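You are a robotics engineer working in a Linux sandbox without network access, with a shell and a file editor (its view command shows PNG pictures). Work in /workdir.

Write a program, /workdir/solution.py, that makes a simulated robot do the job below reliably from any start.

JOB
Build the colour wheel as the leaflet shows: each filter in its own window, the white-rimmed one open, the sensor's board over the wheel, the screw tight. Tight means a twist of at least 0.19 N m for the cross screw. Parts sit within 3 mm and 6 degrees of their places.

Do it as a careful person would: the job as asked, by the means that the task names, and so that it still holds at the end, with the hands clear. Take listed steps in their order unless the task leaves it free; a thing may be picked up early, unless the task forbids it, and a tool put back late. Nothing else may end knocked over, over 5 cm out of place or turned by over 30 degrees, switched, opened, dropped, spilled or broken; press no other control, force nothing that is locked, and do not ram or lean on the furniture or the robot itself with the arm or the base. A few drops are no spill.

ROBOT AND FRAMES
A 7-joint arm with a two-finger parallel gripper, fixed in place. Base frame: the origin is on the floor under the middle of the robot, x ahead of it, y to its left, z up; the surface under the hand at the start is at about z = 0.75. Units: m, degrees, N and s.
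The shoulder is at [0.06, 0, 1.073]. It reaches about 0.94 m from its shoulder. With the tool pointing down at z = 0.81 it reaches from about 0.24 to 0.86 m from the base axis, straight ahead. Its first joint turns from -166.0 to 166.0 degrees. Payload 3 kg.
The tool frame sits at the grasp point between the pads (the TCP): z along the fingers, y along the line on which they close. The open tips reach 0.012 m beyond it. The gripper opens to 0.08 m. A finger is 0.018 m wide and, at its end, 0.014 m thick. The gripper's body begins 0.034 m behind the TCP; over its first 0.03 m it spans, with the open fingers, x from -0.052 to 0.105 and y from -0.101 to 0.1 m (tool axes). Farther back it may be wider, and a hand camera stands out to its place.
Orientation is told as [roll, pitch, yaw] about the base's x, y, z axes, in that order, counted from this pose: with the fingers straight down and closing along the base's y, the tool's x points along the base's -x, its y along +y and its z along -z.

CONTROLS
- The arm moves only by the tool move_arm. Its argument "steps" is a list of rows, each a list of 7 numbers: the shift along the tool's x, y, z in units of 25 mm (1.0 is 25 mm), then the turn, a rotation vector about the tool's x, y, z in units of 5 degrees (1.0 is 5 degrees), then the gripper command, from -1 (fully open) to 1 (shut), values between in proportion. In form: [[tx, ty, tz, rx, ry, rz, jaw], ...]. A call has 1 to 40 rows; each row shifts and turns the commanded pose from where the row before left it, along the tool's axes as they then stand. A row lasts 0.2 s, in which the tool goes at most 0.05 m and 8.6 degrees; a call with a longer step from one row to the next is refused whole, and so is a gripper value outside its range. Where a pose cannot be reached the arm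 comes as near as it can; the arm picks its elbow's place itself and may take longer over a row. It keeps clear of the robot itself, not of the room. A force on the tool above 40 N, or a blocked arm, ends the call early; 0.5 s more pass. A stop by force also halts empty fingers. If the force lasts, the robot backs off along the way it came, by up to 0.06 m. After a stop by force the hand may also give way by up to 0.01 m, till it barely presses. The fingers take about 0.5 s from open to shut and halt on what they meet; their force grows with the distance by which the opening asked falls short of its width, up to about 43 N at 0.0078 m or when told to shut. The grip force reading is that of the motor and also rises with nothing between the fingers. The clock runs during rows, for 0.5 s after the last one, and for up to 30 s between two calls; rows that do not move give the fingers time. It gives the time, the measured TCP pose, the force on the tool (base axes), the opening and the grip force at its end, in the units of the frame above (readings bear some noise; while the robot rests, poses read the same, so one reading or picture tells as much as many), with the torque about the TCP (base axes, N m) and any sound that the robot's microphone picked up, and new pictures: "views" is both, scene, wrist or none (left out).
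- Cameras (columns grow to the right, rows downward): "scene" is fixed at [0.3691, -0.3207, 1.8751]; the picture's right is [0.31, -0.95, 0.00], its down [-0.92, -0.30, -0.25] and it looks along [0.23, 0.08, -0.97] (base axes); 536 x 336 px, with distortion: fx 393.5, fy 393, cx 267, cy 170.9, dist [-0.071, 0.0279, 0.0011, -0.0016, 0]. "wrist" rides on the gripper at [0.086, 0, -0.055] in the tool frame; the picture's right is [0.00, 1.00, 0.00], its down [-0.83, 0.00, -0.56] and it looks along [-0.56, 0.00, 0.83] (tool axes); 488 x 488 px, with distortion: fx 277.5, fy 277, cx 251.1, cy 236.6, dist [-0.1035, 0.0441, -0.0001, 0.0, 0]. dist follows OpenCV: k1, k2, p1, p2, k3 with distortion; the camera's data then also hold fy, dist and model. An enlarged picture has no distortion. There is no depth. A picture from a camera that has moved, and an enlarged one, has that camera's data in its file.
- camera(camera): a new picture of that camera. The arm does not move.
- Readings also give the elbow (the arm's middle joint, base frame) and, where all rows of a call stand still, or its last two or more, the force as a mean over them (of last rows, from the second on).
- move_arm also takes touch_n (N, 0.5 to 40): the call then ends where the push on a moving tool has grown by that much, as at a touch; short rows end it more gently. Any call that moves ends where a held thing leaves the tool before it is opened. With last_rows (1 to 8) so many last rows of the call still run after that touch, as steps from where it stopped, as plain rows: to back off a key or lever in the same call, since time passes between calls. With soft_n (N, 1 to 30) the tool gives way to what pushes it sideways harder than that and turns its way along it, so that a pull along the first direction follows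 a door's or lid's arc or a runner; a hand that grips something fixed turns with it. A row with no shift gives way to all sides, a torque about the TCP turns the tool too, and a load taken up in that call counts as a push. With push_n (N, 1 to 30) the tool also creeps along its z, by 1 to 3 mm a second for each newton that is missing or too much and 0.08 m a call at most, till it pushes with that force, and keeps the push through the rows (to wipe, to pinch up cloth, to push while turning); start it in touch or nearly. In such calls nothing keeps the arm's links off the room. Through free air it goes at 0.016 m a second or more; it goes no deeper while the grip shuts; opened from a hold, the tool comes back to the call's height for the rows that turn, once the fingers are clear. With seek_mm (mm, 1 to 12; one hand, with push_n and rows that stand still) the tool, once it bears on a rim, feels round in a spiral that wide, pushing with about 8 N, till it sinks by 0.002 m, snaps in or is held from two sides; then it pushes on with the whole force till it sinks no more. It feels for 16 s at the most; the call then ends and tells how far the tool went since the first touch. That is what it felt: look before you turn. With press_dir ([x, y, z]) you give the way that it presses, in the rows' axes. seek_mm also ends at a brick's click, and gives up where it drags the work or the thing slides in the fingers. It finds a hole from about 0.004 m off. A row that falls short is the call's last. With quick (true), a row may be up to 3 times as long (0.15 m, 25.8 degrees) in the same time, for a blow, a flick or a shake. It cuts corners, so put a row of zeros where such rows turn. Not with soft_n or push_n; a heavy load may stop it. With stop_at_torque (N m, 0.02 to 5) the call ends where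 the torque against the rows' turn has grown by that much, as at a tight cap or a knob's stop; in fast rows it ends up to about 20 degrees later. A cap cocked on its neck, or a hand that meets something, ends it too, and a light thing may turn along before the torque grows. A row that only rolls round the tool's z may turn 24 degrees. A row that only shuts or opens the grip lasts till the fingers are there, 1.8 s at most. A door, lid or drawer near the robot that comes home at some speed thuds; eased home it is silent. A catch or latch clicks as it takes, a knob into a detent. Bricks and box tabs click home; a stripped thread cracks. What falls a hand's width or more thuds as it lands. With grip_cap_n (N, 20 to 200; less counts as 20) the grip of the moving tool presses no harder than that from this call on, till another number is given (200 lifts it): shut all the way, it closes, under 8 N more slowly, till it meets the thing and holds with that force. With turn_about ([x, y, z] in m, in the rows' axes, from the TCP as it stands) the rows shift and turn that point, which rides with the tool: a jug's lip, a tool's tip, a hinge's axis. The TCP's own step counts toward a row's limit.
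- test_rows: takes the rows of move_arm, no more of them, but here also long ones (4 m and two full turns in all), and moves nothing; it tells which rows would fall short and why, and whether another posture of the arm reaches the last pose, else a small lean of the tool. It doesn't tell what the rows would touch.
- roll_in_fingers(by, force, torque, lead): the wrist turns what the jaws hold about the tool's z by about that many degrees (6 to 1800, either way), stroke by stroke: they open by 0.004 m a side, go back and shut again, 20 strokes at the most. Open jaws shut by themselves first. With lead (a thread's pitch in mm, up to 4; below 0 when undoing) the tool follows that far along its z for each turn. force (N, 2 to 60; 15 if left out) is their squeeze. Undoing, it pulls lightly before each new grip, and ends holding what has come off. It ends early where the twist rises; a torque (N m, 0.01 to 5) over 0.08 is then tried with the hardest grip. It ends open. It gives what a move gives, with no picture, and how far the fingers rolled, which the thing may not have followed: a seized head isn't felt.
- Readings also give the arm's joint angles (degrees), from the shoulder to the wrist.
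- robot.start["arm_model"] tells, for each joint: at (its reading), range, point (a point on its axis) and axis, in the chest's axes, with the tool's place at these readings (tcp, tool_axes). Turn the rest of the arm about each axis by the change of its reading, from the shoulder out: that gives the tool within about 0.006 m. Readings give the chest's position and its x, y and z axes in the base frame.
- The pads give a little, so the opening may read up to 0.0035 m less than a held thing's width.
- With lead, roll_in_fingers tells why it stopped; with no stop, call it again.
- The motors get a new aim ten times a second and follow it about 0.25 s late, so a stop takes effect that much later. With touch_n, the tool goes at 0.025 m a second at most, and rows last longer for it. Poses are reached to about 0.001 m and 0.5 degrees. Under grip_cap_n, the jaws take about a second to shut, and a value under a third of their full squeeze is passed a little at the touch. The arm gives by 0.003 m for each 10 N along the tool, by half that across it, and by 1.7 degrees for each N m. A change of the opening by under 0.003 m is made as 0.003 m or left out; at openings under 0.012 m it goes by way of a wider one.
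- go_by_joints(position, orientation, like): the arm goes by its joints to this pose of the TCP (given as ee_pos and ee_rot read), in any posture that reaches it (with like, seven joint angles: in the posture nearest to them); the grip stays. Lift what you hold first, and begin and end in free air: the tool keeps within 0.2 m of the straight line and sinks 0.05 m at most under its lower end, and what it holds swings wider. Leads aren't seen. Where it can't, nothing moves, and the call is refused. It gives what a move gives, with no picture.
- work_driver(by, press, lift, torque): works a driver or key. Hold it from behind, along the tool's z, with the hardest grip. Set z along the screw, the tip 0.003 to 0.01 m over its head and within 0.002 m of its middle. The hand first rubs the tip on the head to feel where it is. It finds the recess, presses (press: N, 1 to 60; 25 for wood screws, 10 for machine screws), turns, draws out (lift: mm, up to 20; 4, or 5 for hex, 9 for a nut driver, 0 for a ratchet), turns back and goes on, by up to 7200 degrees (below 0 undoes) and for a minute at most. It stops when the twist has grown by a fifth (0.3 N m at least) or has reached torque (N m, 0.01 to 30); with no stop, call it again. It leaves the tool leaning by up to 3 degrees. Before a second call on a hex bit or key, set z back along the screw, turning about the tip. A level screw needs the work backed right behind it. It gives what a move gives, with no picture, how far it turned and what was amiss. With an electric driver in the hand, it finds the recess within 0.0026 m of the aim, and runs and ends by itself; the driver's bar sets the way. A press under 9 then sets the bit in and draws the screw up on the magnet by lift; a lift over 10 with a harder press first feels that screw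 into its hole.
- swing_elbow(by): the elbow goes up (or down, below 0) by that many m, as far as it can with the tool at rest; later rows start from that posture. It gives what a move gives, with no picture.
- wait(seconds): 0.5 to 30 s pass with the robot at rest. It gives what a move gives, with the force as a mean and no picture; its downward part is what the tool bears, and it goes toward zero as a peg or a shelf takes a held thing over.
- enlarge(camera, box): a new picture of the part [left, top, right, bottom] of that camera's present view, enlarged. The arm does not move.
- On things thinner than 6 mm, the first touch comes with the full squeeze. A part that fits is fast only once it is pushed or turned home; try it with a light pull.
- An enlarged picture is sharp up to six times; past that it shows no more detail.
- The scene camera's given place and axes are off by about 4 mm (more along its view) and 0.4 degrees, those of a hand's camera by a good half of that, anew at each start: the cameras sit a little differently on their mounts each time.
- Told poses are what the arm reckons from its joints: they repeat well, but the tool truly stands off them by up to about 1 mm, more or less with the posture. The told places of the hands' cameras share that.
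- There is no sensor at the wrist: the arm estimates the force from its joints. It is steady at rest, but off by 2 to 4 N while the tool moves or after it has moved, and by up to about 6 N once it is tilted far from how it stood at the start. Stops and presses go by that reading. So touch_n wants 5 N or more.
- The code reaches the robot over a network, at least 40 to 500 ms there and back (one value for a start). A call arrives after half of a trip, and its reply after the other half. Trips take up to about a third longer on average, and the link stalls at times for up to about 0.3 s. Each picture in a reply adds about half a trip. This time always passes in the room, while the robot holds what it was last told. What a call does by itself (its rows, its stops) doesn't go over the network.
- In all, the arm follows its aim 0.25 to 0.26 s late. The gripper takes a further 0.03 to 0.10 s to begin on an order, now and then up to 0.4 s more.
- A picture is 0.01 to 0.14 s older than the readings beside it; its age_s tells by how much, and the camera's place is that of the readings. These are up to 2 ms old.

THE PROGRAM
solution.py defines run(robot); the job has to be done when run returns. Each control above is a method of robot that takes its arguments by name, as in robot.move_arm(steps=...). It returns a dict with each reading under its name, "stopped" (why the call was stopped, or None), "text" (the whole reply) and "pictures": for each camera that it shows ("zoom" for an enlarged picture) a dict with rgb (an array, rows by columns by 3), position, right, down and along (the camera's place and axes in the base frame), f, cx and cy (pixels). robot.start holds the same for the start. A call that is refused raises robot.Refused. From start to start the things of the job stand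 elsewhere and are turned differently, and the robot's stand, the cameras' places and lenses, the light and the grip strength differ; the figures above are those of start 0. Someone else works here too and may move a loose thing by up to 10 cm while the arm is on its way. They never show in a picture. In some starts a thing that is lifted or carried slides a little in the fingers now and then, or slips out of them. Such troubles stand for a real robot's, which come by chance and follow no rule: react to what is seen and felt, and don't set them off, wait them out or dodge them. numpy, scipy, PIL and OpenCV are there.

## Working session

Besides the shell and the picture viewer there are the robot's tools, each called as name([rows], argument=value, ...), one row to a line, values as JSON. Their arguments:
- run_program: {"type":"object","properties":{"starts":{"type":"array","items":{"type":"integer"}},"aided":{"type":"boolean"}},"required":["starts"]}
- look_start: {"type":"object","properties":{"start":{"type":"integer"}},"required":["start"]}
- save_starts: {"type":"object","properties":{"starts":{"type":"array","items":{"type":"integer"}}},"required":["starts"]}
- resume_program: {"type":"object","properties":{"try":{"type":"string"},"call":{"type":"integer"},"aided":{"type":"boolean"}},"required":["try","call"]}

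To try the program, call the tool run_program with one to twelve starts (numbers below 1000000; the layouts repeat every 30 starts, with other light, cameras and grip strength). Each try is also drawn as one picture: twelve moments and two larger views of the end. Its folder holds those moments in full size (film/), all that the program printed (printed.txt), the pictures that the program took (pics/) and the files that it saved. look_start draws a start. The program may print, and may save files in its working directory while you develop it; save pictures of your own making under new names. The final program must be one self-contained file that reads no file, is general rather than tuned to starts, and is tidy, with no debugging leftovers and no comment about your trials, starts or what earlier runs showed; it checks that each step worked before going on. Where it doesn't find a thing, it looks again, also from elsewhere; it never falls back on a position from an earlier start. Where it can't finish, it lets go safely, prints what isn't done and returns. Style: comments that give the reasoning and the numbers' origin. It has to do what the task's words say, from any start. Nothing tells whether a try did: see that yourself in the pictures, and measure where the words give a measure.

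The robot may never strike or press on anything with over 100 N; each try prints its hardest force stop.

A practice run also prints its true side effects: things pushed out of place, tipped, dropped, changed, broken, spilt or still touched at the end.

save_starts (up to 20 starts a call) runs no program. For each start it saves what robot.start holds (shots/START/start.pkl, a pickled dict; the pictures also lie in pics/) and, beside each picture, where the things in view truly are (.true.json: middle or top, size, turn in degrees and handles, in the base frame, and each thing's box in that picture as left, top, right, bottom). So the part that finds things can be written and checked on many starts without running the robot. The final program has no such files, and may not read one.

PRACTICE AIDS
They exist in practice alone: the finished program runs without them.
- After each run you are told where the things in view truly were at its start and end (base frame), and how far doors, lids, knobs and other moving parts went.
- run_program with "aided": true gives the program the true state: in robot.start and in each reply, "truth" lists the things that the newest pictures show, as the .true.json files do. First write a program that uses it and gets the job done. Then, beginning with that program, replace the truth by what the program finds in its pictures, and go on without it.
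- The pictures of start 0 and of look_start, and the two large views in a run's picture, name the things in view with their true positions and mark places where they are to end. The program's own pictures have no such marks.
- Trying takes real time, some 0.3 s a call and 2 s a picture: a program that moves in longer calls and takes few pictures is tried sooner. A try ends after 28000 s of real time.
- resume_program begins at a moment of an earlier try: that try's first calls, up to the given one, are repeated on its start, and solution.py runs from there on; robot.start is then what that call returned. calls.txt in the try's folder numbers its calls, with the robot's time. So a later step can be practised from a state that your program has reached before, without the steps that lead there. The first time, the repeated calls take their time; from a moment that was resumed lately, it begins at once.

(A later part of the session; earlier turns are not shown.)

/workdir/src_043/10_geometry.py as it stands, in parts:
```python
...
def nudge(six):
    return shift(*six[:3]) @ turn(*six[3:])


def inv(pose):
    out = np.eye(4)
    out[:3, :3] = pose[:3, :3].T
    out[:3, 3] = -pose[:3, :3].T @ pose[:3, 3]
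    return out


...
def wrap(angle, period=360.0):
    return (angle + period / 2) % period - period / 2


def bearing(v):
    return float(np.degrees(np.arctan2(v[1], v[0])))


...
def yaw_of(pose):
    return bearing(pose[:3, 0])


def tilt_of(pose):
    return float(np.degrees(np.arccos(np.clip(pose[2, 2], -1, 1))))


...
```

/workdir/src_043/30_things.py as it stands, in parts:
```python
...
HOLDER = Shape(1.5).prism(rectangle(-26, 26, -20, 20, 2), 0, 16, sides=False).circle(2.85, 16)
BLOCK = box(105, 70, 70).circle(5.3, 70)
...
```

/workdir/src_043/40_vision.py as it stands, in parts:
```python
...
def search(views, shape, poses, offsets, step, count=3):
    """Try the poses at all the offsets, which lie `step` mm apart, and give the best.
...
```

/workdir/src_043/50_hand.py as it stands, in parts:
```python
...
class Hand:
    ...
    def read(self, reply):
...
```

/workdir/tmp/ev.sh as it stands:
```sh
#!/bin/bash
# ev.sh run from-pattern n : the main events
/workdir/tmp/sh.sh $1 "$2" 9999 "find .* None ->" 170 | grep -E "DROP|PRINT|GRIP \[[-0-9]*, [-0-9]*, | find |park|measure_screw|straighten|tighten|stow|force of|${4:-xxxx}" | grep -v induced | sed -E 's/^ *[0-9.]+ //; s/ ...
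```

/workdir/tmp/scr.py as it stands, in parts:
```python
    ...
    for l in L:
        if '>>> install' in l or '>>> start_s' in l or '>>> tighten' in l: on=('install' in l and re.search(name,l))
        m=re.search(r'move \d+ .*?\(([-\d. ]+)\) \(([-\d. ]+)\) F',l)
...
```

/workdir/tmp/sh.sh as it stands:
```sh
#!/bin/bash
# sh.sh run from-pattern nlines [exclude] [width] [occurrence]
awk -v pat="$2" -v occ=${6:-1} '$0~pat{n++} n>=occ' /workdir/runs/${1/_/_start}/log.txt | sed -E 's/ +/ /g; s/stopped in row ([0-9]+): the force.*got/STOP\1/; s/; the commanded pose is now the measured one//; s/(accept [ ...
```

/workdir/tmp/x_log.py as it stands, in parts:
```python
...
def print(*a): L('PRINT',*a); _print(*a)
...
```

```bash
cd /workdir; for s in 85 61 117; do echo "== $s"; n=$(grep -c ">>> stow_driver" runs/043_start$s/log.txt); echo stows $n; tmp/sh.sh 043_$s ">>> stow_driver" 400 "fit#|test|best_turn|steer" 150 2 | awk '/lower/{f=1} f' | awk '/PRINT|find_socket|survey/{exit} {print}' | sed -E 's/^ [0-9.]+ //; s/\{.touch_n.: ([0-9]+)\}/t\1/' | head -22; done
```

```text
== 85
stows 2
1227.3 c558 lower -> 5.94
1228.9 c559 move 5 (688.3 -355.3 921.4) (-2.7 -1.9 20.1) F (0.1 0.1 0.8) gap 28.0 J -22 38 -9 87 6 52 -53
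1230.1 c560 move 2 (688.3 -355.3 921.4) (-2.7 -1.9 20.1) F (-0.3 -0.1 0.9) gap 38.0 J -22 38 -9 87 6 52 -53
1231.3 c561 move 3 (688.7 -355.8 921.4) (-2.4 -2.3 10.3) F (0.8 0.1 1.4) gap 38.0 J -21 38 -11 86 8 53 -44
1232.5 c562 move 2 (688.7 -355.8 921.4) (-2.4 -2.3 10.3) F (0.9 0.1 1.5) gap 28.8 J -21 38 -11 86 8 53 -44
1233.7 c563 move 2 (688.7 -355.8 921.5) (-2.4 -2.3 10.3) F (0.8 -0.1 1.2) gap 37.6 J -21 38 -11 86 8 53 -44
1234.8 c564 move 3 (688.8 -355.6 921.5) (-2.0 -2.7 0.3) F (0.6 -0.7 0.5) gap 37.6 J -20 38 -12 86 9 53 -35
1236.0 c565 move 2 (688.8 -355.6 921.6) (-2.1 -2.7 0.4) F (0.3 -0.4 0.6) gap 0.0 J -20 38 -12 86 9 53 -35
1237.2 c566 move 2 (688.8 -355.6 921.6) (-2.1 -2.7 0.4) F (0.2 -0.2 0.7) gap 38.0 J -20 38 -12 86 9 53 -35
1239.2 c567 move 7 (688.3 -356.0 974.6) (-2.1 -2.7 0.4) F (-0.2 0.5 0.7) gap 38.0 J -19 35 -13 84 8 58 -34
1241.9 c568 move 10 (693.3 -360.1 1000.6) (0.1 -0.2 45.3) F (0.9 1.1 0.3) gap 79.6 J -26 37 -5 76 4 68 -77
1245.5 c570 move 14 (693.4 -360.3 1000.5) (0.0 -0.1 -29.4) F (-0.1 1.0 -0.2) gap 79.6 J -18 38 -17 76 11 68 -6
1249.0 c572 move 14 (693.4 -359.9 999.8) (0.0 0.1 -104.8) F (0.2 0.5 0.7) gap 79.6 J -10 40 -28 76 19 69 66
1255.7 c574 move 27 (273.6 -528.6 1075.7) (-0.2 15.1 -67.9) F (0.7 0.6 1.3) gap 79.6 J -35 16 -37 98 8 84 -6
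1259.9 c576 move 17 (483.4 -381.6 1075.4) (-0.2 14.8 -42.2) F (0.1 -0.7 1.0) gap 79.6 J -20 14 -25 99 5 83 -4
1264.0 c578 move 17 (607.1 -157.5 1075.8) (0.1 15.1 -15.9) F (0.6 0.2 0.5) gap 79.6 J -5 13 -12 99 2 84 -2
1268.4 c580 move 17 (620.3 98.6 1075.3) (0.1 15.1 10.0) F (0.9 0.4 1.1) gap 79.6 J 9 13 1 99 0 83 0
1272.6 c582 move 17 (520.1 334.2 1074.6) (0.0 15.2 36.0) F (0.8 0.1 0.6) gap 79.6 J 24 13 14 99 -3 84 2
1275.5 c584 move 11 (625.4 411.1 1074.9) (0.0 15.2 36.0) F (-1.1 0.6 1.3) gap 79.6 J 32 45 9 50 -5 102 2
1280.3 c586 move 20 (748.7 121.4 1075.0) (0.2 14.7 10.3) F (-0.4 0.4 2.6) gap 79.6 J 10 44 0 51 -0 100 -0
1285.2 c588 move 20 (732.2 -193.2 1074.5) (0.2 14.9 -15.9) F (0.6 1.4 2.3) gap 79.6 J -12 44 -8 50 5 101 -2
1290.0 c590 move 20 (578.8 -468.6 1075.4) (0.1 15.0 -42.2) F (0.2 -0.2 0.1) gap 79.6 J -34 45 -16 50 10 101 -4
== 61
stows 2
1056.0 c498 lower -> 5.70
1057.6 c499 move 5 (268.7 -700.6 923.9) (-1.8 -3.2 -30.0) F (1.3 -0.4 -0.8) gap 28.4 J -57 42 -22 83 19 55 -54
1058.8 c500 move 2 (268.7 -700.6 923.9) (-1.8 -3.2 -30.0) F (1.2 -0.2 -0.7) gap 38.3 J -57 42 -22 83 19 55 -54
1060.0 c501 move 3 (268.7 -700.3 923.4) (-1.2 -3.9 -39.9) F (0.4 2.4 -0.1) gap 38.3 J -56 42 -24 84 20 55 -45
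1061.3 c502 move 2 (268.6 -700.3 923.5) (-1.2 -3.9 -39.9) F (0.4 2.4 -0.2) gap 29.9 J -56 42 -24 84 20 55 -45
1062.3 c503 move 2 (268.6 -700.3 923.5) (-1.2 -3.9 -39.9) F (0.4 2.5 -0.2) gap 38.0 J -56 42 -24 84 20 55 -45
1063.5 c504 move 3 (269.1 -701.0 922.9) (-0.6 -4.0 -49.9) F (-0.9 0.6 -2.2) gap 38.0 J -54 42 -25 84 22 55 -35
1064.7 c505 move 2 (269.0 -701.0 923.3) (-0.6 -4.0 -49.8) F (-0.9 0.1 -2.0) gap 29.9 J -54 42 -25 84 22 55 -35
1065.9 c506 move 2 (268.9 -701.1 923.4) (-0.6 -4.0 -49.8) F (-0.9 0.3 -2.1) gap 38.0 J -54 42 -25 84 22 55 -35
1067.1 c507 move 3 (268.3 -700.9 923.6) (0.1 -4.0 -59.9) F (-0.2 -1.2 0.2) gap 38.0 J -53 42 -27 84 23 55 -26
1068.3 c508 move 2 (268.3 -700.9 923.7) (0.1 -4.0 -59.9) F (0.1 -1.2 0.0) gap 0.0 J -53 42 -27 84 23 55 -26
1069.5 c509 move 2 (268.3 -700.9 923.7) (0.1 -4.0 -59.9) F (0.2 -1.3 0.0) gap 38.0 J -53 42 -27 84 23 55 -26
1071.5 c510 move 7 (268.1 -700.6 974.0) (0.1 -4.0 -59.9) F (1.2 -0.9 -1.0) gap 38.0 J -53 39 -28 82 21 60 -25
1074.6 c511 move 12 (270.7 -708.6 999.7) (0.2 0.1 1.4) F (0.6 0.9 -0.5) gap 80.0 J -61 40 -18 71 12 70 -81
1078.2 c513 move 14 (270.4 -708.6 999.6) (0.2 0.0 -73.4) F (1.5 1.0 -1.1) gap 80.0 J -54 42 -29 71 20 71 -10
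1081.8 c515 move 14 (270.8 -708.7 999.7) (0.0 0.0 -148.4) F (-1.2 -1.1 0.6) gap 80.0 J -46 46 -42 71 30 74 61
1087.7 c517 move 23 (-58.7 -556.7 1076.0) (-0.1 15.1 -102.3) F (1.3 1.3 -0.3) gap 80.0 J -60 18 -48 98 12 85 -9
1092.4 c519 move 19 (232.6 -509.7 1074.5) (-0.1 15.0 -71.2) F (-1.0 1.1 -2.0) gap 80.0 J -38 9 -35 106 4 82 -4
1094.1 c520 go_b 0 {'position': [0.2326, -0.5097, 1.0745], 'orientation': [-0.1, 15.0, -71.2], 'like': [-71.26886565265949, 8.8, 0.0, 106.3, 0.0, 81.5
1096.0 c521 move 6 (242.3 -540.0 1074.8) (0.3 15.0 -71.4) F (-1.0 -0.4 -0.7) gap 80.0 J -70 13 -2 99 1 83 -0
1100.8 c523 move 20 (491.8 -370.6 1075.1) (0.1 15.0 -40.9) F (0.4 -1.1 -0.1) gap 80.0 J -50 13 10 99 -2 83 2
1105.6 c525 move 20 (620.2 -98.1 1074.5) (-0.3 14.9 -9.9) F (-0.7 -0.8 -0.7) gap 80.0 J -35 14 28 99 -6 83 4
== 117
stows 2
c482 lower -> 5.72
c483 move 5 (739.0 -206.5 921.2) (-2.6 -2.4 30.4) F (1.2 0.7 -1.9) gap 30.2 J -13 36 -5 91 4 50 -49
c484 move 2 (739.1 -205.8 921.3) (-2.6 -2.4 30.4) F (1.7 0.1 -1.6) gap 38.1 J -13 36 -5 91 4 50 -49
c485 move 3 (739.1 -206.2 921.3) (-2.3 -2.7 20.5) F (1.4 -0.9 -0.9) gap 38.1 J -11 36 -7 91 5 50 -40
c486 move 2 (739.1 -206.2 921.2) (-2.3 -2.7 20.5) F (1.5 -0.7 -0.8) gap 0.0 J -11 36 -6 91 5 50 -40
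c487 move 2 (739.1 -206.2 921.2) (-2.3 -2.7 20.5) F (1.6 -0.9 -0.9) gap 38.0 J -11 36 -6 91 5 50 -40
c488 move 7 (738.7 -206.2 975.0) (-2.3 -2.7 20.5) F (0.9 2.5 -1.7) gap 38.0 J -11 32 -7 89 4 56 -40
c489 move 10 (742.8 -210.1 1002.0) (-0.2 -0.1 57.8) F (2.7 1.2 -1.3) gap 80.0 J -17 33 -1 81 0 65 -75
c491 move 14 (743.1 -209.8 1001.7) (0.1 0.0 -17.2) F (0.4 0.5 -2.8) gap 80.0 J -8 34 -12 81 7 66 -4
c493 move 14 (743.3 -209.8 1002.1) (0.1 0.0 -92.0) F (0.2 1.4 -0.4) gap 80.0 J 1 35 -24 81 15 67 67
c495 move 27 (377.1 -471.6 1074.9) (-0.2 14.9 -56.2) F (1.3 -0.5 -1.2) gap 80.0 J -26 15 -34 99 7 84 -5
1000.2 c497 move 17 (547.6 -293.2 1075.3) (0.1 15.1 -30.9) F (-0.2 0.8 -1.9) gap 80.0 J -12 14 -21 99 4 84 -3
1004.4 c499 move 17 (625.7 -59.1 1075.2) (-0.1 15.1 -6.3) F (-0.3 1.2 0.1) gap 80.0 J 2 13 -9 99 2 83 -1
1008.5 c501 move 17 (598.2 185.4 1075.5) (-0.1 14.9 18.7) F (0.2 -1.4 0.5) gap 80.0 J 16 13 4 99 -1 83 1
1012.6 c503 move 17 (468.1 395.5 1075.3) (0.0 14.7 44.0) F (0.9 0.0 -0.6) gap 80.0 J 29 13 16 99 -3 83 2
1015.5 c505 move 11 (562.0 486.7 1075.0) (0.1 15.3 44.1) F (1.2 1.3 1.5) gap 80.0 J 38 45 12 49 -7 102 3
1020.3 c507 move 20 (721.0 228.3 1075.1) (0.1 15.2 19.3) F (0.1 1.0 -1.6) gap 80.0 J 17 44 4 49 -2 101 1
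1025.1 c509 move 20 (755.3 -72.3 1074.4) (-0.1 14.8 -6.1) F (1.4 0.5 -1.7) gap 80.0 J -4 44 -4 51 3 100 -1
1029.8 c511 move 20 (658.9 -359.8 1074.2) (0.3 14.9 -31.0) F (1.3 1.0 -1.8) gap 80.0 J -25 44 -12 51 8 101 -3
1034.6 c513 move 20 (450.6 -579.8 1074.7) (0.0 15.1 -55.9) F (0.2 1.3 -1.5) gap 80.0 J -46 46 -20 50 12 102 -5
```

```bash
cd /workdir/tmp && cat > t_hold.py <<'EOF'
from dev import *
import re,sys
num=lambda s:[float(x) for x in s.split()]
for r in sorted(sum([glob.glob('/workdir/runs/%s_start*'%a) for a in sys.argv[1:]],[])):
    L=open(r+'/log.txt').read().split('\n'); out=[]; H=None; gaps=None; lastH=False
    for l in L:
        if '>>> stow_driver' in l: gaps=[]; on=False
        if gaps is not None and ' lower ' in l: gaps=[]; on=True
        m=re.search(r'move .*gap ([\d.]+)',l)
        if m and gaps is not None and on:
            g=float(m[1])
            if g>60: on=False
            elif g<35 and (not gaps or gaps[-1]!=g): gaps.append(g)
        m=re.search(r'find_socket (HOLDER|BLOCK) [\d.]+ \[([^]]*)\]',l)
        if m: H=nudge(np.array(num(m[2]))); lastH=m[1]=='HOLDER'
        m=re.search(r' find_socket .*-> \[([^]]*)\]',l)
        if m and lastH:
            P=inv(H)@nudge(np.array(num(m[1]))); near=bearing(inv(H)[:3,:3]@(np.array([60,0,0])-H[:3,3]))
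            out.append('%s t%.1f dir%+.0f'%('/'.join(map(str,gaps or [])),tilt_of(P),wrap(bearing(P[:2,2])-near)))
        m=re.search(r'measure_held -> None \[([^]]*)\] gap ([\d.]+)',l)
        if m and out and not out[-1].endswith(';'): out[-1]+=' >%s;'%m[2][:4]
    if out: print(r[14:].replace('start',''),' '.join(out)[:200])
EOF
python3 t_hold.py 040 041 042 043
```

```text
040_60 27.7 t3.9 dir-24 >27.5; 29.9 t3.5 dir-8 >27.4; 28.6 t8.2 dir+16 >29.2;
040_81 27.3 t4.2 dir-12 >27.8; 29.9 t8.9 dir+16 >27.3; 28.3 t6.4 dir-10 >28.6;
040_82 27.2 t3.9 dir-6 >27.2; 27.2 t3.9 dir-6 >28.0;
040_86 27.3 t3.8 dir-19 >27.3; 30.4 t8.4 dir+10 >29.9;
041_111 27.3 t4.7 dir-6 >27.5; 29.5 t8.9 dir+11 >29.3;
041_66 27.4 t4.1 dir-4 >27.4; 29.5 t8.3 dir+10 >29.5; 29.5 t8.3 dir+9 >29.5; 29.2 t8.4 dir+7 >29.5; 29.2 t8.4 dir+7 >29.5; 29.2 t8.2 dir+8 >29.5; 29.2 t8.2 dir+13 >40.7;
041_68 27.3 t3.7 dir-10 >27.3; 30.1 t8.9 dir+16 >30.7;
041_70 27.3 t4.2 dir-5 >27.3; 27.0 t4.5 dir+6 >27.3;
041_76 27.4 t4.1 dir-8 >27.2; 27.2 t4.0 dir-5 >27.2;
041_77 27.5 t4.2 dir-22 >27.5; 30.7 t8.2 dir+3 >30.4; 30.4 t8.1 dir+11 >31.0; 31.0 t8.0 dir+12 >30.7; 30.7 t8.0 dir+8 >30.4; 30.4 t8.1 dir+9 >26.9; 27.2 t4.0 dir-7 >27.5;
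042_103 27.1 t4.3 dir-7 >27.4; 27.1 t4.5 dir-10 >27.4; 27.6 t5.5 dir-5 >27.8; 27.1 t4.4 dir-12 >27.6;
042_106 27.3 t4.0 dir-15 >27.3; 30.2/30.8/29.2/28.1/27.3 t6.0 dir-16 >28.1;
042_107 27.3 t3.9 dir-11 >27.3; 27.6 t3.9 dir+7 >27.6;
042_79 27.2 t4.0 dir-6 >27.5;
042_80 27.3 t3.7 dir-20 >27.2; 27.2 t3.9 dir-8 >30.8; 30.8 t8.0 dir-64 >31.2;
042_84 27.2 t3.7 dir-11 >27.2; 29.3/30.2/23.8 t7.7 dir+19 >31.0;
042_96 27.2 t3.9 dir-12 >27.4; 27.2 t3.8 dir-6 >27.3;
043_115 28.1 t3.8 dir-2 >27.3; 30.0/30.8/17.5 t8.9 dir+21 >31.2;
043_117 27.3 t4.2 dir-4 >27.6;
043_118 27.2 t3.6 dir-12 >27.2; 27.2 t3.6 dir-10 >27.2;
043_61 27.3 t6.2 dir+6 >27.3;
043_67 27.2 t4.5 dir-2 >27.2; 28.5/27.8 t6.0 dir+13 >27.2;
043_69 27.1 t3.9 dir-3 >27.4; 27.3 t3.8 dir-4 >27.1; 27.1 t4.0 dir-3 >27.4; 28.1/29.8/31.0/30.1/28.1/27.8 t4.6 dir-7 >27.4; 27.1 t4.1 dir+1 >27.1; 27.6 t3.8 dir-4 >27.1;
043_72 27.4 t4.0 dir-12 >27.4; 30.8/19.8 t9.1 dir+24 >27.4; 28.9/30.0/22.0 t8.9 dir+18 >31.2;
043_74 27.3 t4.0 dir-64 >27.3; 29.8/31.0/28.8/27.6 t6.4 dir-5 >27.3;
043_85 27.2 t3.5 dir-13 >27.6;
043_87 27.1 t4.2 dir-5 >27.1; 27.7 t3.9 dir-22 >27.1;
043_88 27.3 t3.6 dir-16 >27.3; 27.3 t4.1 dir-3 >27.3;
```

```bash
cd /workdir/tmp && cat > t_hold2.py <<'EOF'
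from dev import *
import re,sys
num=lambda s:[float(x) for x in s.split()]
R=[]
for r in sorted(sum([glob.glob('/workdir/runs/%s_start*'%a) for a in sys.argv[1:]],[])):
    if not os.path.exists(r+'/log.txt'): continue
    L=open(r+'/log.txt').read().split('\n'); k=0; H=None; gaps=None; lastH=False
    for l in L:
        if '>>> stow_driver' in l: gaps=[]; on=False
        if gaps is not None and ' lower ' in l: gaps=[]; on=True; low=float(l.split()[-1]); rot=None
        m=re.search(r'move .*\) \(([^)]*)\) F .*gap ([\d.]+)',l)
        if m and gaps is not None and on:
            g=float(m[2]); rot=rot or num(m[1])
            if g>60: on=False
            elif g<35 and (not gaps or gaps[-1]!=g): gaps.append(g)
        m=re.search(r'find_socket (HOLDER|BLOCK) [\d.]+ \[([^]]*)\]',l)
        if m: H=nudge(np.array(num(m[2]))); lastH=m[1]=='HOLDER'
        m=re.search(r' find_socket .*-> \[([^]]*)\]',l)
        if m and lastH and gaps:
            P=inv(H)@nudge(np.array(num(m[1]))); near=bearing(inv(H)[:3,:3]@(np.array([60,0,0])-H[:3,3]))
            if len(gaps)>1: break
            th=max(0,gaps[0]-27.4)*7*(k>0)
            R.append((wrap(yaw_of(P)+th-near,180),wrap(yaw_of(P)+th,180),th,tilt_of(P),wrap(bearing(P[:2,2])-near),k,low,P[2,3]))
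            k+=1
            if tilt_of(P)>5.2 or th>4: break
for i,x in enumerate(sorted(R)): print('n%4.0f h%4.0f th%2.0f t%.1f d%+3.0f k%d l%.1f z%.1f'%x,end='\n' if i%3==2 else ' | ')
EOF
python3 t_hold2.py 03[5-9] 04*
```

```text
n -86 h -20 th 0 t4.3 d+23 k0 l4.9 z6.4 | n -78 h  -5 th 0 t4.1 d -8 k0 l5.9 z6.1 | n -78 h  -6 th 0 t4.0 d -5 k1 l5.7 z6.5
n -78 h  -5 th 0 t4.0 d-15 k0 l8.1 z6.1 | n -77 h -10 th 0 t4.0 d-64 k0 l4.4 z6.7 | n -77 h -17 th24 t8.0 d-64 k2 l7.9 z6.5
n -77 h -15 th 0 t6.2 d +6 k0 l5.7 z7.1 | n -76 h -10 th 0 t4.2 d -5 k0 l7.2 z6.2 | n -76 h -10 th 0 t4.5 d +6 k1 l6.8 z5.8
n -73 h   0 th 0 t4.2 d -5 k0 l6.1 z6.4 | n -73 h   0 th 0 t4.2 d -4 k0 l6.4 z5.5 | n -72 h   5 th 0 t4.0 d -6 k0 l7.0 z6.7
n -72 h   5 th 0 t4.1 d -4 k0 l5.8 z7.1 | n -72 h   5 th 0 t3.9 d-12 k0 l5.6 z6.5 | n -72 h   5 th 0 t3.9 d -3 k0 l6.4 z6.6
n -72 h   3 th 0 t4.0 d -3 k2 l5.4 z6.1 | n -72 h   5 th 0 t3.9 d-11 k0 l6.1 z6.0 | n -72 h   4 th 0 t3.8 d -4 k1 l6.6 z6.8
n -72 h   4 th 0 t4.2 d-22 k0 l5.6 z5.8 | n -72 h   5 th 0 t3.8 d -6 k1 l5.8 z7.2 | n -71 h   2 th 2 t3.9 d-22 k1 l6.8 z7.0
n -71 h -10 th 0 t4.5 d -2 k0 l7.8 z6.3 | n -70 h   6 th 1 t3.9 d +7 k1 l7.1 z6.2 | n -57 h  19 th15 t8.3 d+10 k1 l6.9 z8.2
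n -51 h  15 th25 t5.5 d -5 k1 l6.3 z6.8 | n -48 h  27 th23 t8.2 d +3 k1 l6.5 z8.3 | n -18 h  50 th 0 t3.6 d-16 k0 l6.6 z6.3
n -18 h  50 th 0 t3.6 d-10 k1 l6.3 z5.5 | n -18 h  49 th 0 t4.1 d -3 k1 l6.7 z6.1 | n -18 h  50 th 0 t3.6 d-12 k0 l6.1 z5.6
n -17 h  40 th 0 t3.9 d-24 k0 l5.5 z6.3 | n -16 h  50 th 0 t3.7 d-10 k0 l7.0 z6.0 | n -14 h  55 th 0 t4.2 d-12 k0 l5.4 z6.5
n -14 h  56 th 0 t4.7 d -6 k0 l6.3 z6.8 | n -14 h  41 th 0 t3.9 d -6 k1 l5.2 z5.4 | n -14 h  40 th 0 t3.9 d -6 k0 l5.8 z6.0
n -11 h  50 th 0 t3.7 d-11 k0 l7.5 z6.7 | n -11 h  55 th 0 t4.3 d -7 k0 l4.7 z6.5 | n -11 h  56 th 0 t4.5 d-10 k1 l6.5 z6.8
n -11 h  55 th 0 t3.8 d-19 k0 l5.4 z6.6 | n -10 h  50 th 0 t3.5 d-13 k0 l8.0 z6.8 | n -10 h  50 th 0 t4.0 d-12 k0 l7.4 z6.5
n -10 h  50 th 0 t3.7 d-20 k0 l9.3 z5.9 | n -10 h  49 th 0 t3.9 d -8 k1 l8.3 z5.5 | n -10 h  50 th 0 t3.8 d -2 k0 l7.9 z6.2
n  -9 h  57 th 1 t5.5 d -5 k2 l6.2 z6.3 | n   0 h  70 th15 t8.9 d+11 k1 l6.4 z7.3 | n   0 h  57 th18 t3.5 d -8 k1 l5.7 z6.1
n   3 h  69 th19 t8.9 d+16 k1 l6.2 z7.5 | n   3 h  72 th18 t8.9 d+16 k1 l6.5 z6.8 | n  10 h  76 th21 t8.4 d+10 k1 l7.1 z6.6
```

```bash
cd /workdir && for s in 69 85; do awk '/measure_screw/{n++} n>=1' runs/043_start$s/log.txt | grep -E "accept wheel|>>> tighten|PRINT|review -> [a-z]" | sed -E 's/ +/ /g; s/accept wheel disc \[[^]]*\] -> (True|False) off \[[-0-9.]+ [-0-9.]+ [-0-9.]+ [-0-9.]+ [-0-9.]+ /\1/; s/True//; s/^ ?[0-9.]+ c[0-9]+ //; s/ -> None//; s/[0-9]\]//; s/>>> tighten/T/; s/PRINT.*/P/; s/review -> //; s/ filter//' | tr '\n' ' ' | cut -c1-420; echo; done;  tmp/sh.sh 043_69 ">>> straighten" 300 "fit#|test|best_turn|accept [^w]|gap (79|80)" 170 | sed -E 's/^ ?[0-9.]+ //; s/\{.touch_n.: ([0-9]+)\}/t\1/; s/ J .*\|/ /; s/ J [-0-9 ]*//' | head -32
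```

```text
-12.3 -10.0 green,yellow filter,orange filter,red filter P -10.2 green,yellow filter,orange filter,red filter -9.2 green,yellow filter,orange filter,red filter -8.0 green,yellow filter,orange filter,red filter 5.2 pink 5.1 pink 4.9 pink 5.0 pink P 5.0 pink 5.0 pink 5.0 pink 4.9 pink 5.0 pink 5.0 pink 5.0 pink P 5.0 pink 4.9 pink 5.0 pink 5.0 pink 4.9 pink 5.0 pink 5.0 pink P 5.0 pink 5.0 pink 5.0 pink 4.9 pink 5.0 pi

-7.4 -5.1 orange,red filter,pink filter,purple filter -5.8 green,yellow filter,orange filter,red filter -3.2 green,yellow filter,orange filter,red filter 4.4 -1.0 -0.5 P 1.8 T P P P P P P P 1.7 1.8 1.7 P 

c385 >>> straighten
c391 accept wheel disc  -> True off [-0.09 -0.20 -0.40 -0.37 -0.23 -12.36]
c391 review -> 
c392 move 10 (429.4 447.0 847.5) (0.3 -0.1 122.8) F (0.3 1.1 1.2) gap 0.0
c393 move 7 t12 (431.2 447.1 825.7) (0.3 -0.1 122.8) F (-1.2 0.6 2.0) gap 0.0
c394 move 3 t12 (430.3 446.0 825.9) (0.3 -0.1 122.8) F (-0.6 0.6 1.5) gap 0.0
c394 steer 1.00 -> None miss [0.72 0.36 -0.02 -0.25 -0.15 -0.17]
c395 move 17 t12 (449.8 428.4 826.1) (-0.1 0.0 150.1) F (-1.3 0.9 -0.1) gap 0.0
c396 move 9 (440.0 435.6 850.5) (-0.1 -0.1 138.3) F (-0.2 0.6 -0.3) gap 0.0
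c402 accept wheel disc  -> True off [0.50 0.24 -0.42 -0.56 -0.14 -10.03]
c402 review -> green filter,yellow filter,orange filter,red filter
c403 move 24 (430.5 445.2 847.5) (0.3 0.4 124.7) F (-1.5 1.1 0.6) gap 0.0
c404 move 7 t12 (431.3 445.8 829.9) (0.3 0.4 124.7) F (-2.6 -0.2 0.4) gap 0.0 STOP7
c404 PRINT wheel disc: STOP7
c404 >>> free_hand
c405 move 6 (430.8 446.1 854.6) (0.2 0.4 124.7) F (0.1 -0.4 -0.6) gap 0.0
c405 >>> straighten
c411 accept wheel disc  -> True off [-0.04 0.24 -0.42 -0.27 -0.16 -10.23]
c411 review -> green filter,yellow filter,orange filter,red filter
c412 move 24 (431.3 444.8 847.6) (-0.2 0.2 124.7) F (-0.9 -1.0 1.6) gap 0.0
c413 move 7 t12 (431.3 445.1 824.9) (-0.2 0.2 124.6) F (-0.1 -0.5 2.4) gap 0.0
c413 steer 1.00 -> None miss [-0.05 -0.31 0.84 0.10 0.15 0.15]
c414 move 17 t12 (449.6 428.0 825.4) (-0.1 0.0 150.5) F (-0.1 1.1 0.5) gap 0.0
c415 move 9 (440.9 434.6 851.0) (-0.1 -0.1 139.2) F (0.5 -0.2 -1.4) gap 0.0
c421 accept wheel disc  -> True off [0.30 0.14 -0.45 -0.39 -0.17 -9.20]
c421 review -> green filter,yellow filter,orange filter,red filter
c422 move 24 (432.0 444.2 847.4) (0.0 0.2 125.7) F (-0.7 0.1 0.6) gap 0.0
c423 move 7 t12 (432.3 444.1 825.4) (0.0 0.2 125.7) F (0.1 0.9 1.9) gap 0.0
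c423 steer 1.00 -> None miss [0.43 -0.23 0.49 0.00 0.14 0.08]
c424 move 17 t12 (453.1 426.3 825.8) (-0.1 0.4 154.1) F (-1.7 1.4 1.0) gap 0.0
c425 move 10 (443.0 433.2 850.6) (-0.2 -0.1 142.2) F (-1.5 0.0 -0.4) gap 0.0
c431 accept wheel disc  -> True off [0.38 0.37 -0.44 -0.45 -0.35 -8.00]
```

```bash
cd /workdir && tmp/ev.sh 043_115 ">>> install cooling" 30 | cut -c1-150; for s in 67; do tmp/sh.sh 043_$s ">>> place" 300 "test|best_turn|steer|move|enla" 150 2 | grep -E "measure_held ->|lower|PRINT|park|accept" | sed -E 's/^ ?[0-9.]+ //' | head -16; done
```

```text
c632 PRINT cooling fan: stopped in row 7: the held thing left the tool
c641 find cooling fan (594.6 -17.7 817.0) -> [591.5 -1.9 750.2 -0.0 -0.0 66.1]
c652 PRINT cooling fan: stopped in row 5: the held thing left the tool
c661 find cooling fan (600.8 -31.8 837.2) -> [595.7 -16.6 750.3 0.0 -0.0 62.2]
c771 PRINT Not done: the green is not on its seat; the yellow filter is not on its seat; the orange filter is not on its seat; the red filter is not o
c75 measure_held -> None [-0.29 -0.03 -17.31 0.17 -0.14 10.11] gap 26.90
c82 lower -> 10.19
c84 measure_held -> None [0.01 -0.02 -17.29 0.17 -1.84 10.93] gap 26.90
c89 lower -> 9.62
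c91 measure_held -> None [0.41 0.03 -17.17 0.04 -4.18 12.10] gap 26.90
c104 lower -> 13.09
c106 measure_held -> None [0.15 -0.12 -17.16 -0.35 -2.67 12.97] gap 26.60
c111 lower -> 14.34
c112 PRINT wheel disc: it catches 14 mm above its seat
c116 lower -> 2.20
c118 park -> None
c126 accept wheel disc  -> False off [-228.74 -11.05 -56.92 0.21 0.07 46.82]
c134 measure_held -> None [-0.13 -0.11 -17.70 -0.25 -0.11 -100.22] gap 26.90
c137 measure_held -> None [-0.08 -0.09 -17.72 -0.26 -0.06 -100.24] gap 26.90
c143 lower -> 0.23
c146 accept wheel disc  -> True off [-0.42 0.19 -0.30 0.04 -0.02 -0.13]
```

```bash
cd /workdir && tmp/sh.sh 043_115 ">>> install cooling" 999 "fit#|test|best_turn|steer" 170 | grep -E "accept (wheel|cool|home)|GRIP|measure_held ->|lower|STOP|>>>|left the" | sed -E 's/^ ?[0-9.]+ //; s/ J [-0-9 ]*//' | cut -c1-130| head -32;  awk '/measure_screw/{n++} n>=1' runs/043_start115/log.txt | grep -E "accept wheel|review ->" | sed -E 's/ +/ /g; s/accept wheel disc \[[^]]*\] -> //' | cut -c1-90 | head -12; tmp/sh.sh 043_67 ">>> install wheel" 100 "test|best_turn|steer|move|enla" 150 | grep -E "fit#|find" | head -9 | sed -E 's/^ ?[0-9.]+ //'
```

```text
c619 >>> install cooling fan
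c622 accept cooling fan  -> False off [-320.82 -108.24 -44.90 0.10 0.11 87.86]
c623 choose_grip ,,, -> GRIP [90, 0] twist 35.18 spare 284.80 clear 23.57
c630 measure_held -> None [0.45 0.01 -15.09 -0.02 -0.03 -90.04] gap 41.00
c630 >>> place
c632 move 24 (595.2 -17.6 824.5) (-0.1 -0.1 63.0) F (-1.8 -0.4 0.2) gap 0.0 stopped in row 7: the held thing left the tool
c632 PRINT cooling fan: stopped in row 7: the held thing left the tool
c632 >>> free_hand
c633 >>> install cooling fan
c641 accept cooling fan  -> False off [-250.92 -82.98 -44.77 0.17 -0.05 156.16]
c642 choose_grip ,, -> GRIP [0, -8] twist 21.29 spare 253.61 clear 8.29
c650 measure_held -> None [1.63 0.01 -15.47 -0.04 -7.99 -0.01] gap 41.00
c650 >>> place
c652 move 21 (601.9 -30.8 845.2) (0.0 7.7 57.6) F (-0.5 -0.8 -0.3) gap 0.0 stopped in row 5: the held thing left the tool
c652 PRINT cooling fan: stopped in row 5: the held thing left the tool
c652 >>> free_hand
c653 >>> install cooling fan
c661 accept cooling fan  -> False off [-236.24 -78.75 -44.71 0.23 0.03 152.25]
c662 choose_grip -> GRIP [0, -18] twist 18.91 spare 229.72 clear 2.26
c670 measure_held -> None [4.04 -0.00 -15.93 -0.01 -18.12 0.15] gap 41.00
c670 >>> place
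c673 measure_held -> None [4.08 0.02 -15.97 0.05 -18.13 0.18] gap 41.00
c679 move 8 {'touch_n': 8} (677.2 -252.5 819.6) (0.1 18.2 -0.4) F (-1.9 0.3 0.6) gap 41.0 STOP5
c679 lower -> 8.76
c681 measure_held -> None [4.06 0.01 -15.97 0.07 -18.09 0.17] gap 41.00
c686 move 8 {'touch_n': 8} (676.9 -252.6 819.4) (0.3 18.7 0.1) F (-1.4 -0.8 1.9) gap 41.0 STOP5
c686 lower -> 8.73
c688 measure_held -> None [4.08 0.01 -15.98 0.04 -18.09 0.17] gap 41.00
c694 move 8 {'touch_n': 8} (678.2 -252.7 820.6) (0.5 18.2 -0.3) F (-1.8 -1.1 1.0) gap 41.0 STOP4
c694 lower -> 9.95
c696 measure_held -> None [4.06 0.01 -15.97 0.06 -18.12 0.17] gap 41.00
c705 lower -> 1.53
 734.7 c400 True off [0.39 0.02 -0.55 -0.36 -0.01 -1.85]
 734.7 c400 review -> 
 770.7 c410 True off [0.61 0.34 -0.46 -0.60 0.02 2.37]
 770.7 c410 review -> 
 805.0 c420 True off [0.46 0.40 -0.55 -0.77 -0.00 0.69]
 805.0 c420 review -> 
1429.4 c617 True off [0.03 -0.19 -0.85 -0.71 -0.47 1.28]
1429.4 c617 review -> green filter,yellow filter,orange filter,red filter
1726.9 c763 True off [-0.04 -0.22 -0.83 -0.87 -0.24 0.42]
1726.9 c763 review -> green filter,yellow filter,orange filter,red filter
1743.8 c770 True off [0.02 -0.18 -0.84 -0.70 -0.14 0.99]
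1743.8 c770 review -> green filter,yellow filter,orange filter,red filter
c63 fit#23 recognise WHEEL.shape 0.96 [610.75 59.89 749.87 0.00 0.00 93.38]
c63 find wheel disc None -> [610.74 59.89 750.00 0.00 0.00 93.38]
c66 fit#24 confirm WHEEL.shape 0.94 [610.08 58.76 750.14 0.00 0.00 93.33]
c72 fit#25 measure_held WHEEL.shape 0.91 [610.48 58.53 762.99 0.23 -0.10 93.44]
c75 fit#26 measure_held WHEEL.shape 0.88 [626.15 -149.43 843.84 0.14 0.47 -89.92]
c77 fit#27 measure_below STAND 1.00 [625.55 -149.39 750.20 0.04 0.12 -89.98]
c84 fit#28 measure_held WHEEL.shape 0.87 [625.73 -149.02 843.67 -1.42 -1.25 -89.08]
c86 fit#29 measure_below STAND 1.00 [625.42 -149.79 750.40 -0.09 0.18 -89.99]
c91 fit#30 measure_held WHEEL.shape 0.88 [625.90 -150.50 843.71 -2.33 -0.90 -88.85]
```

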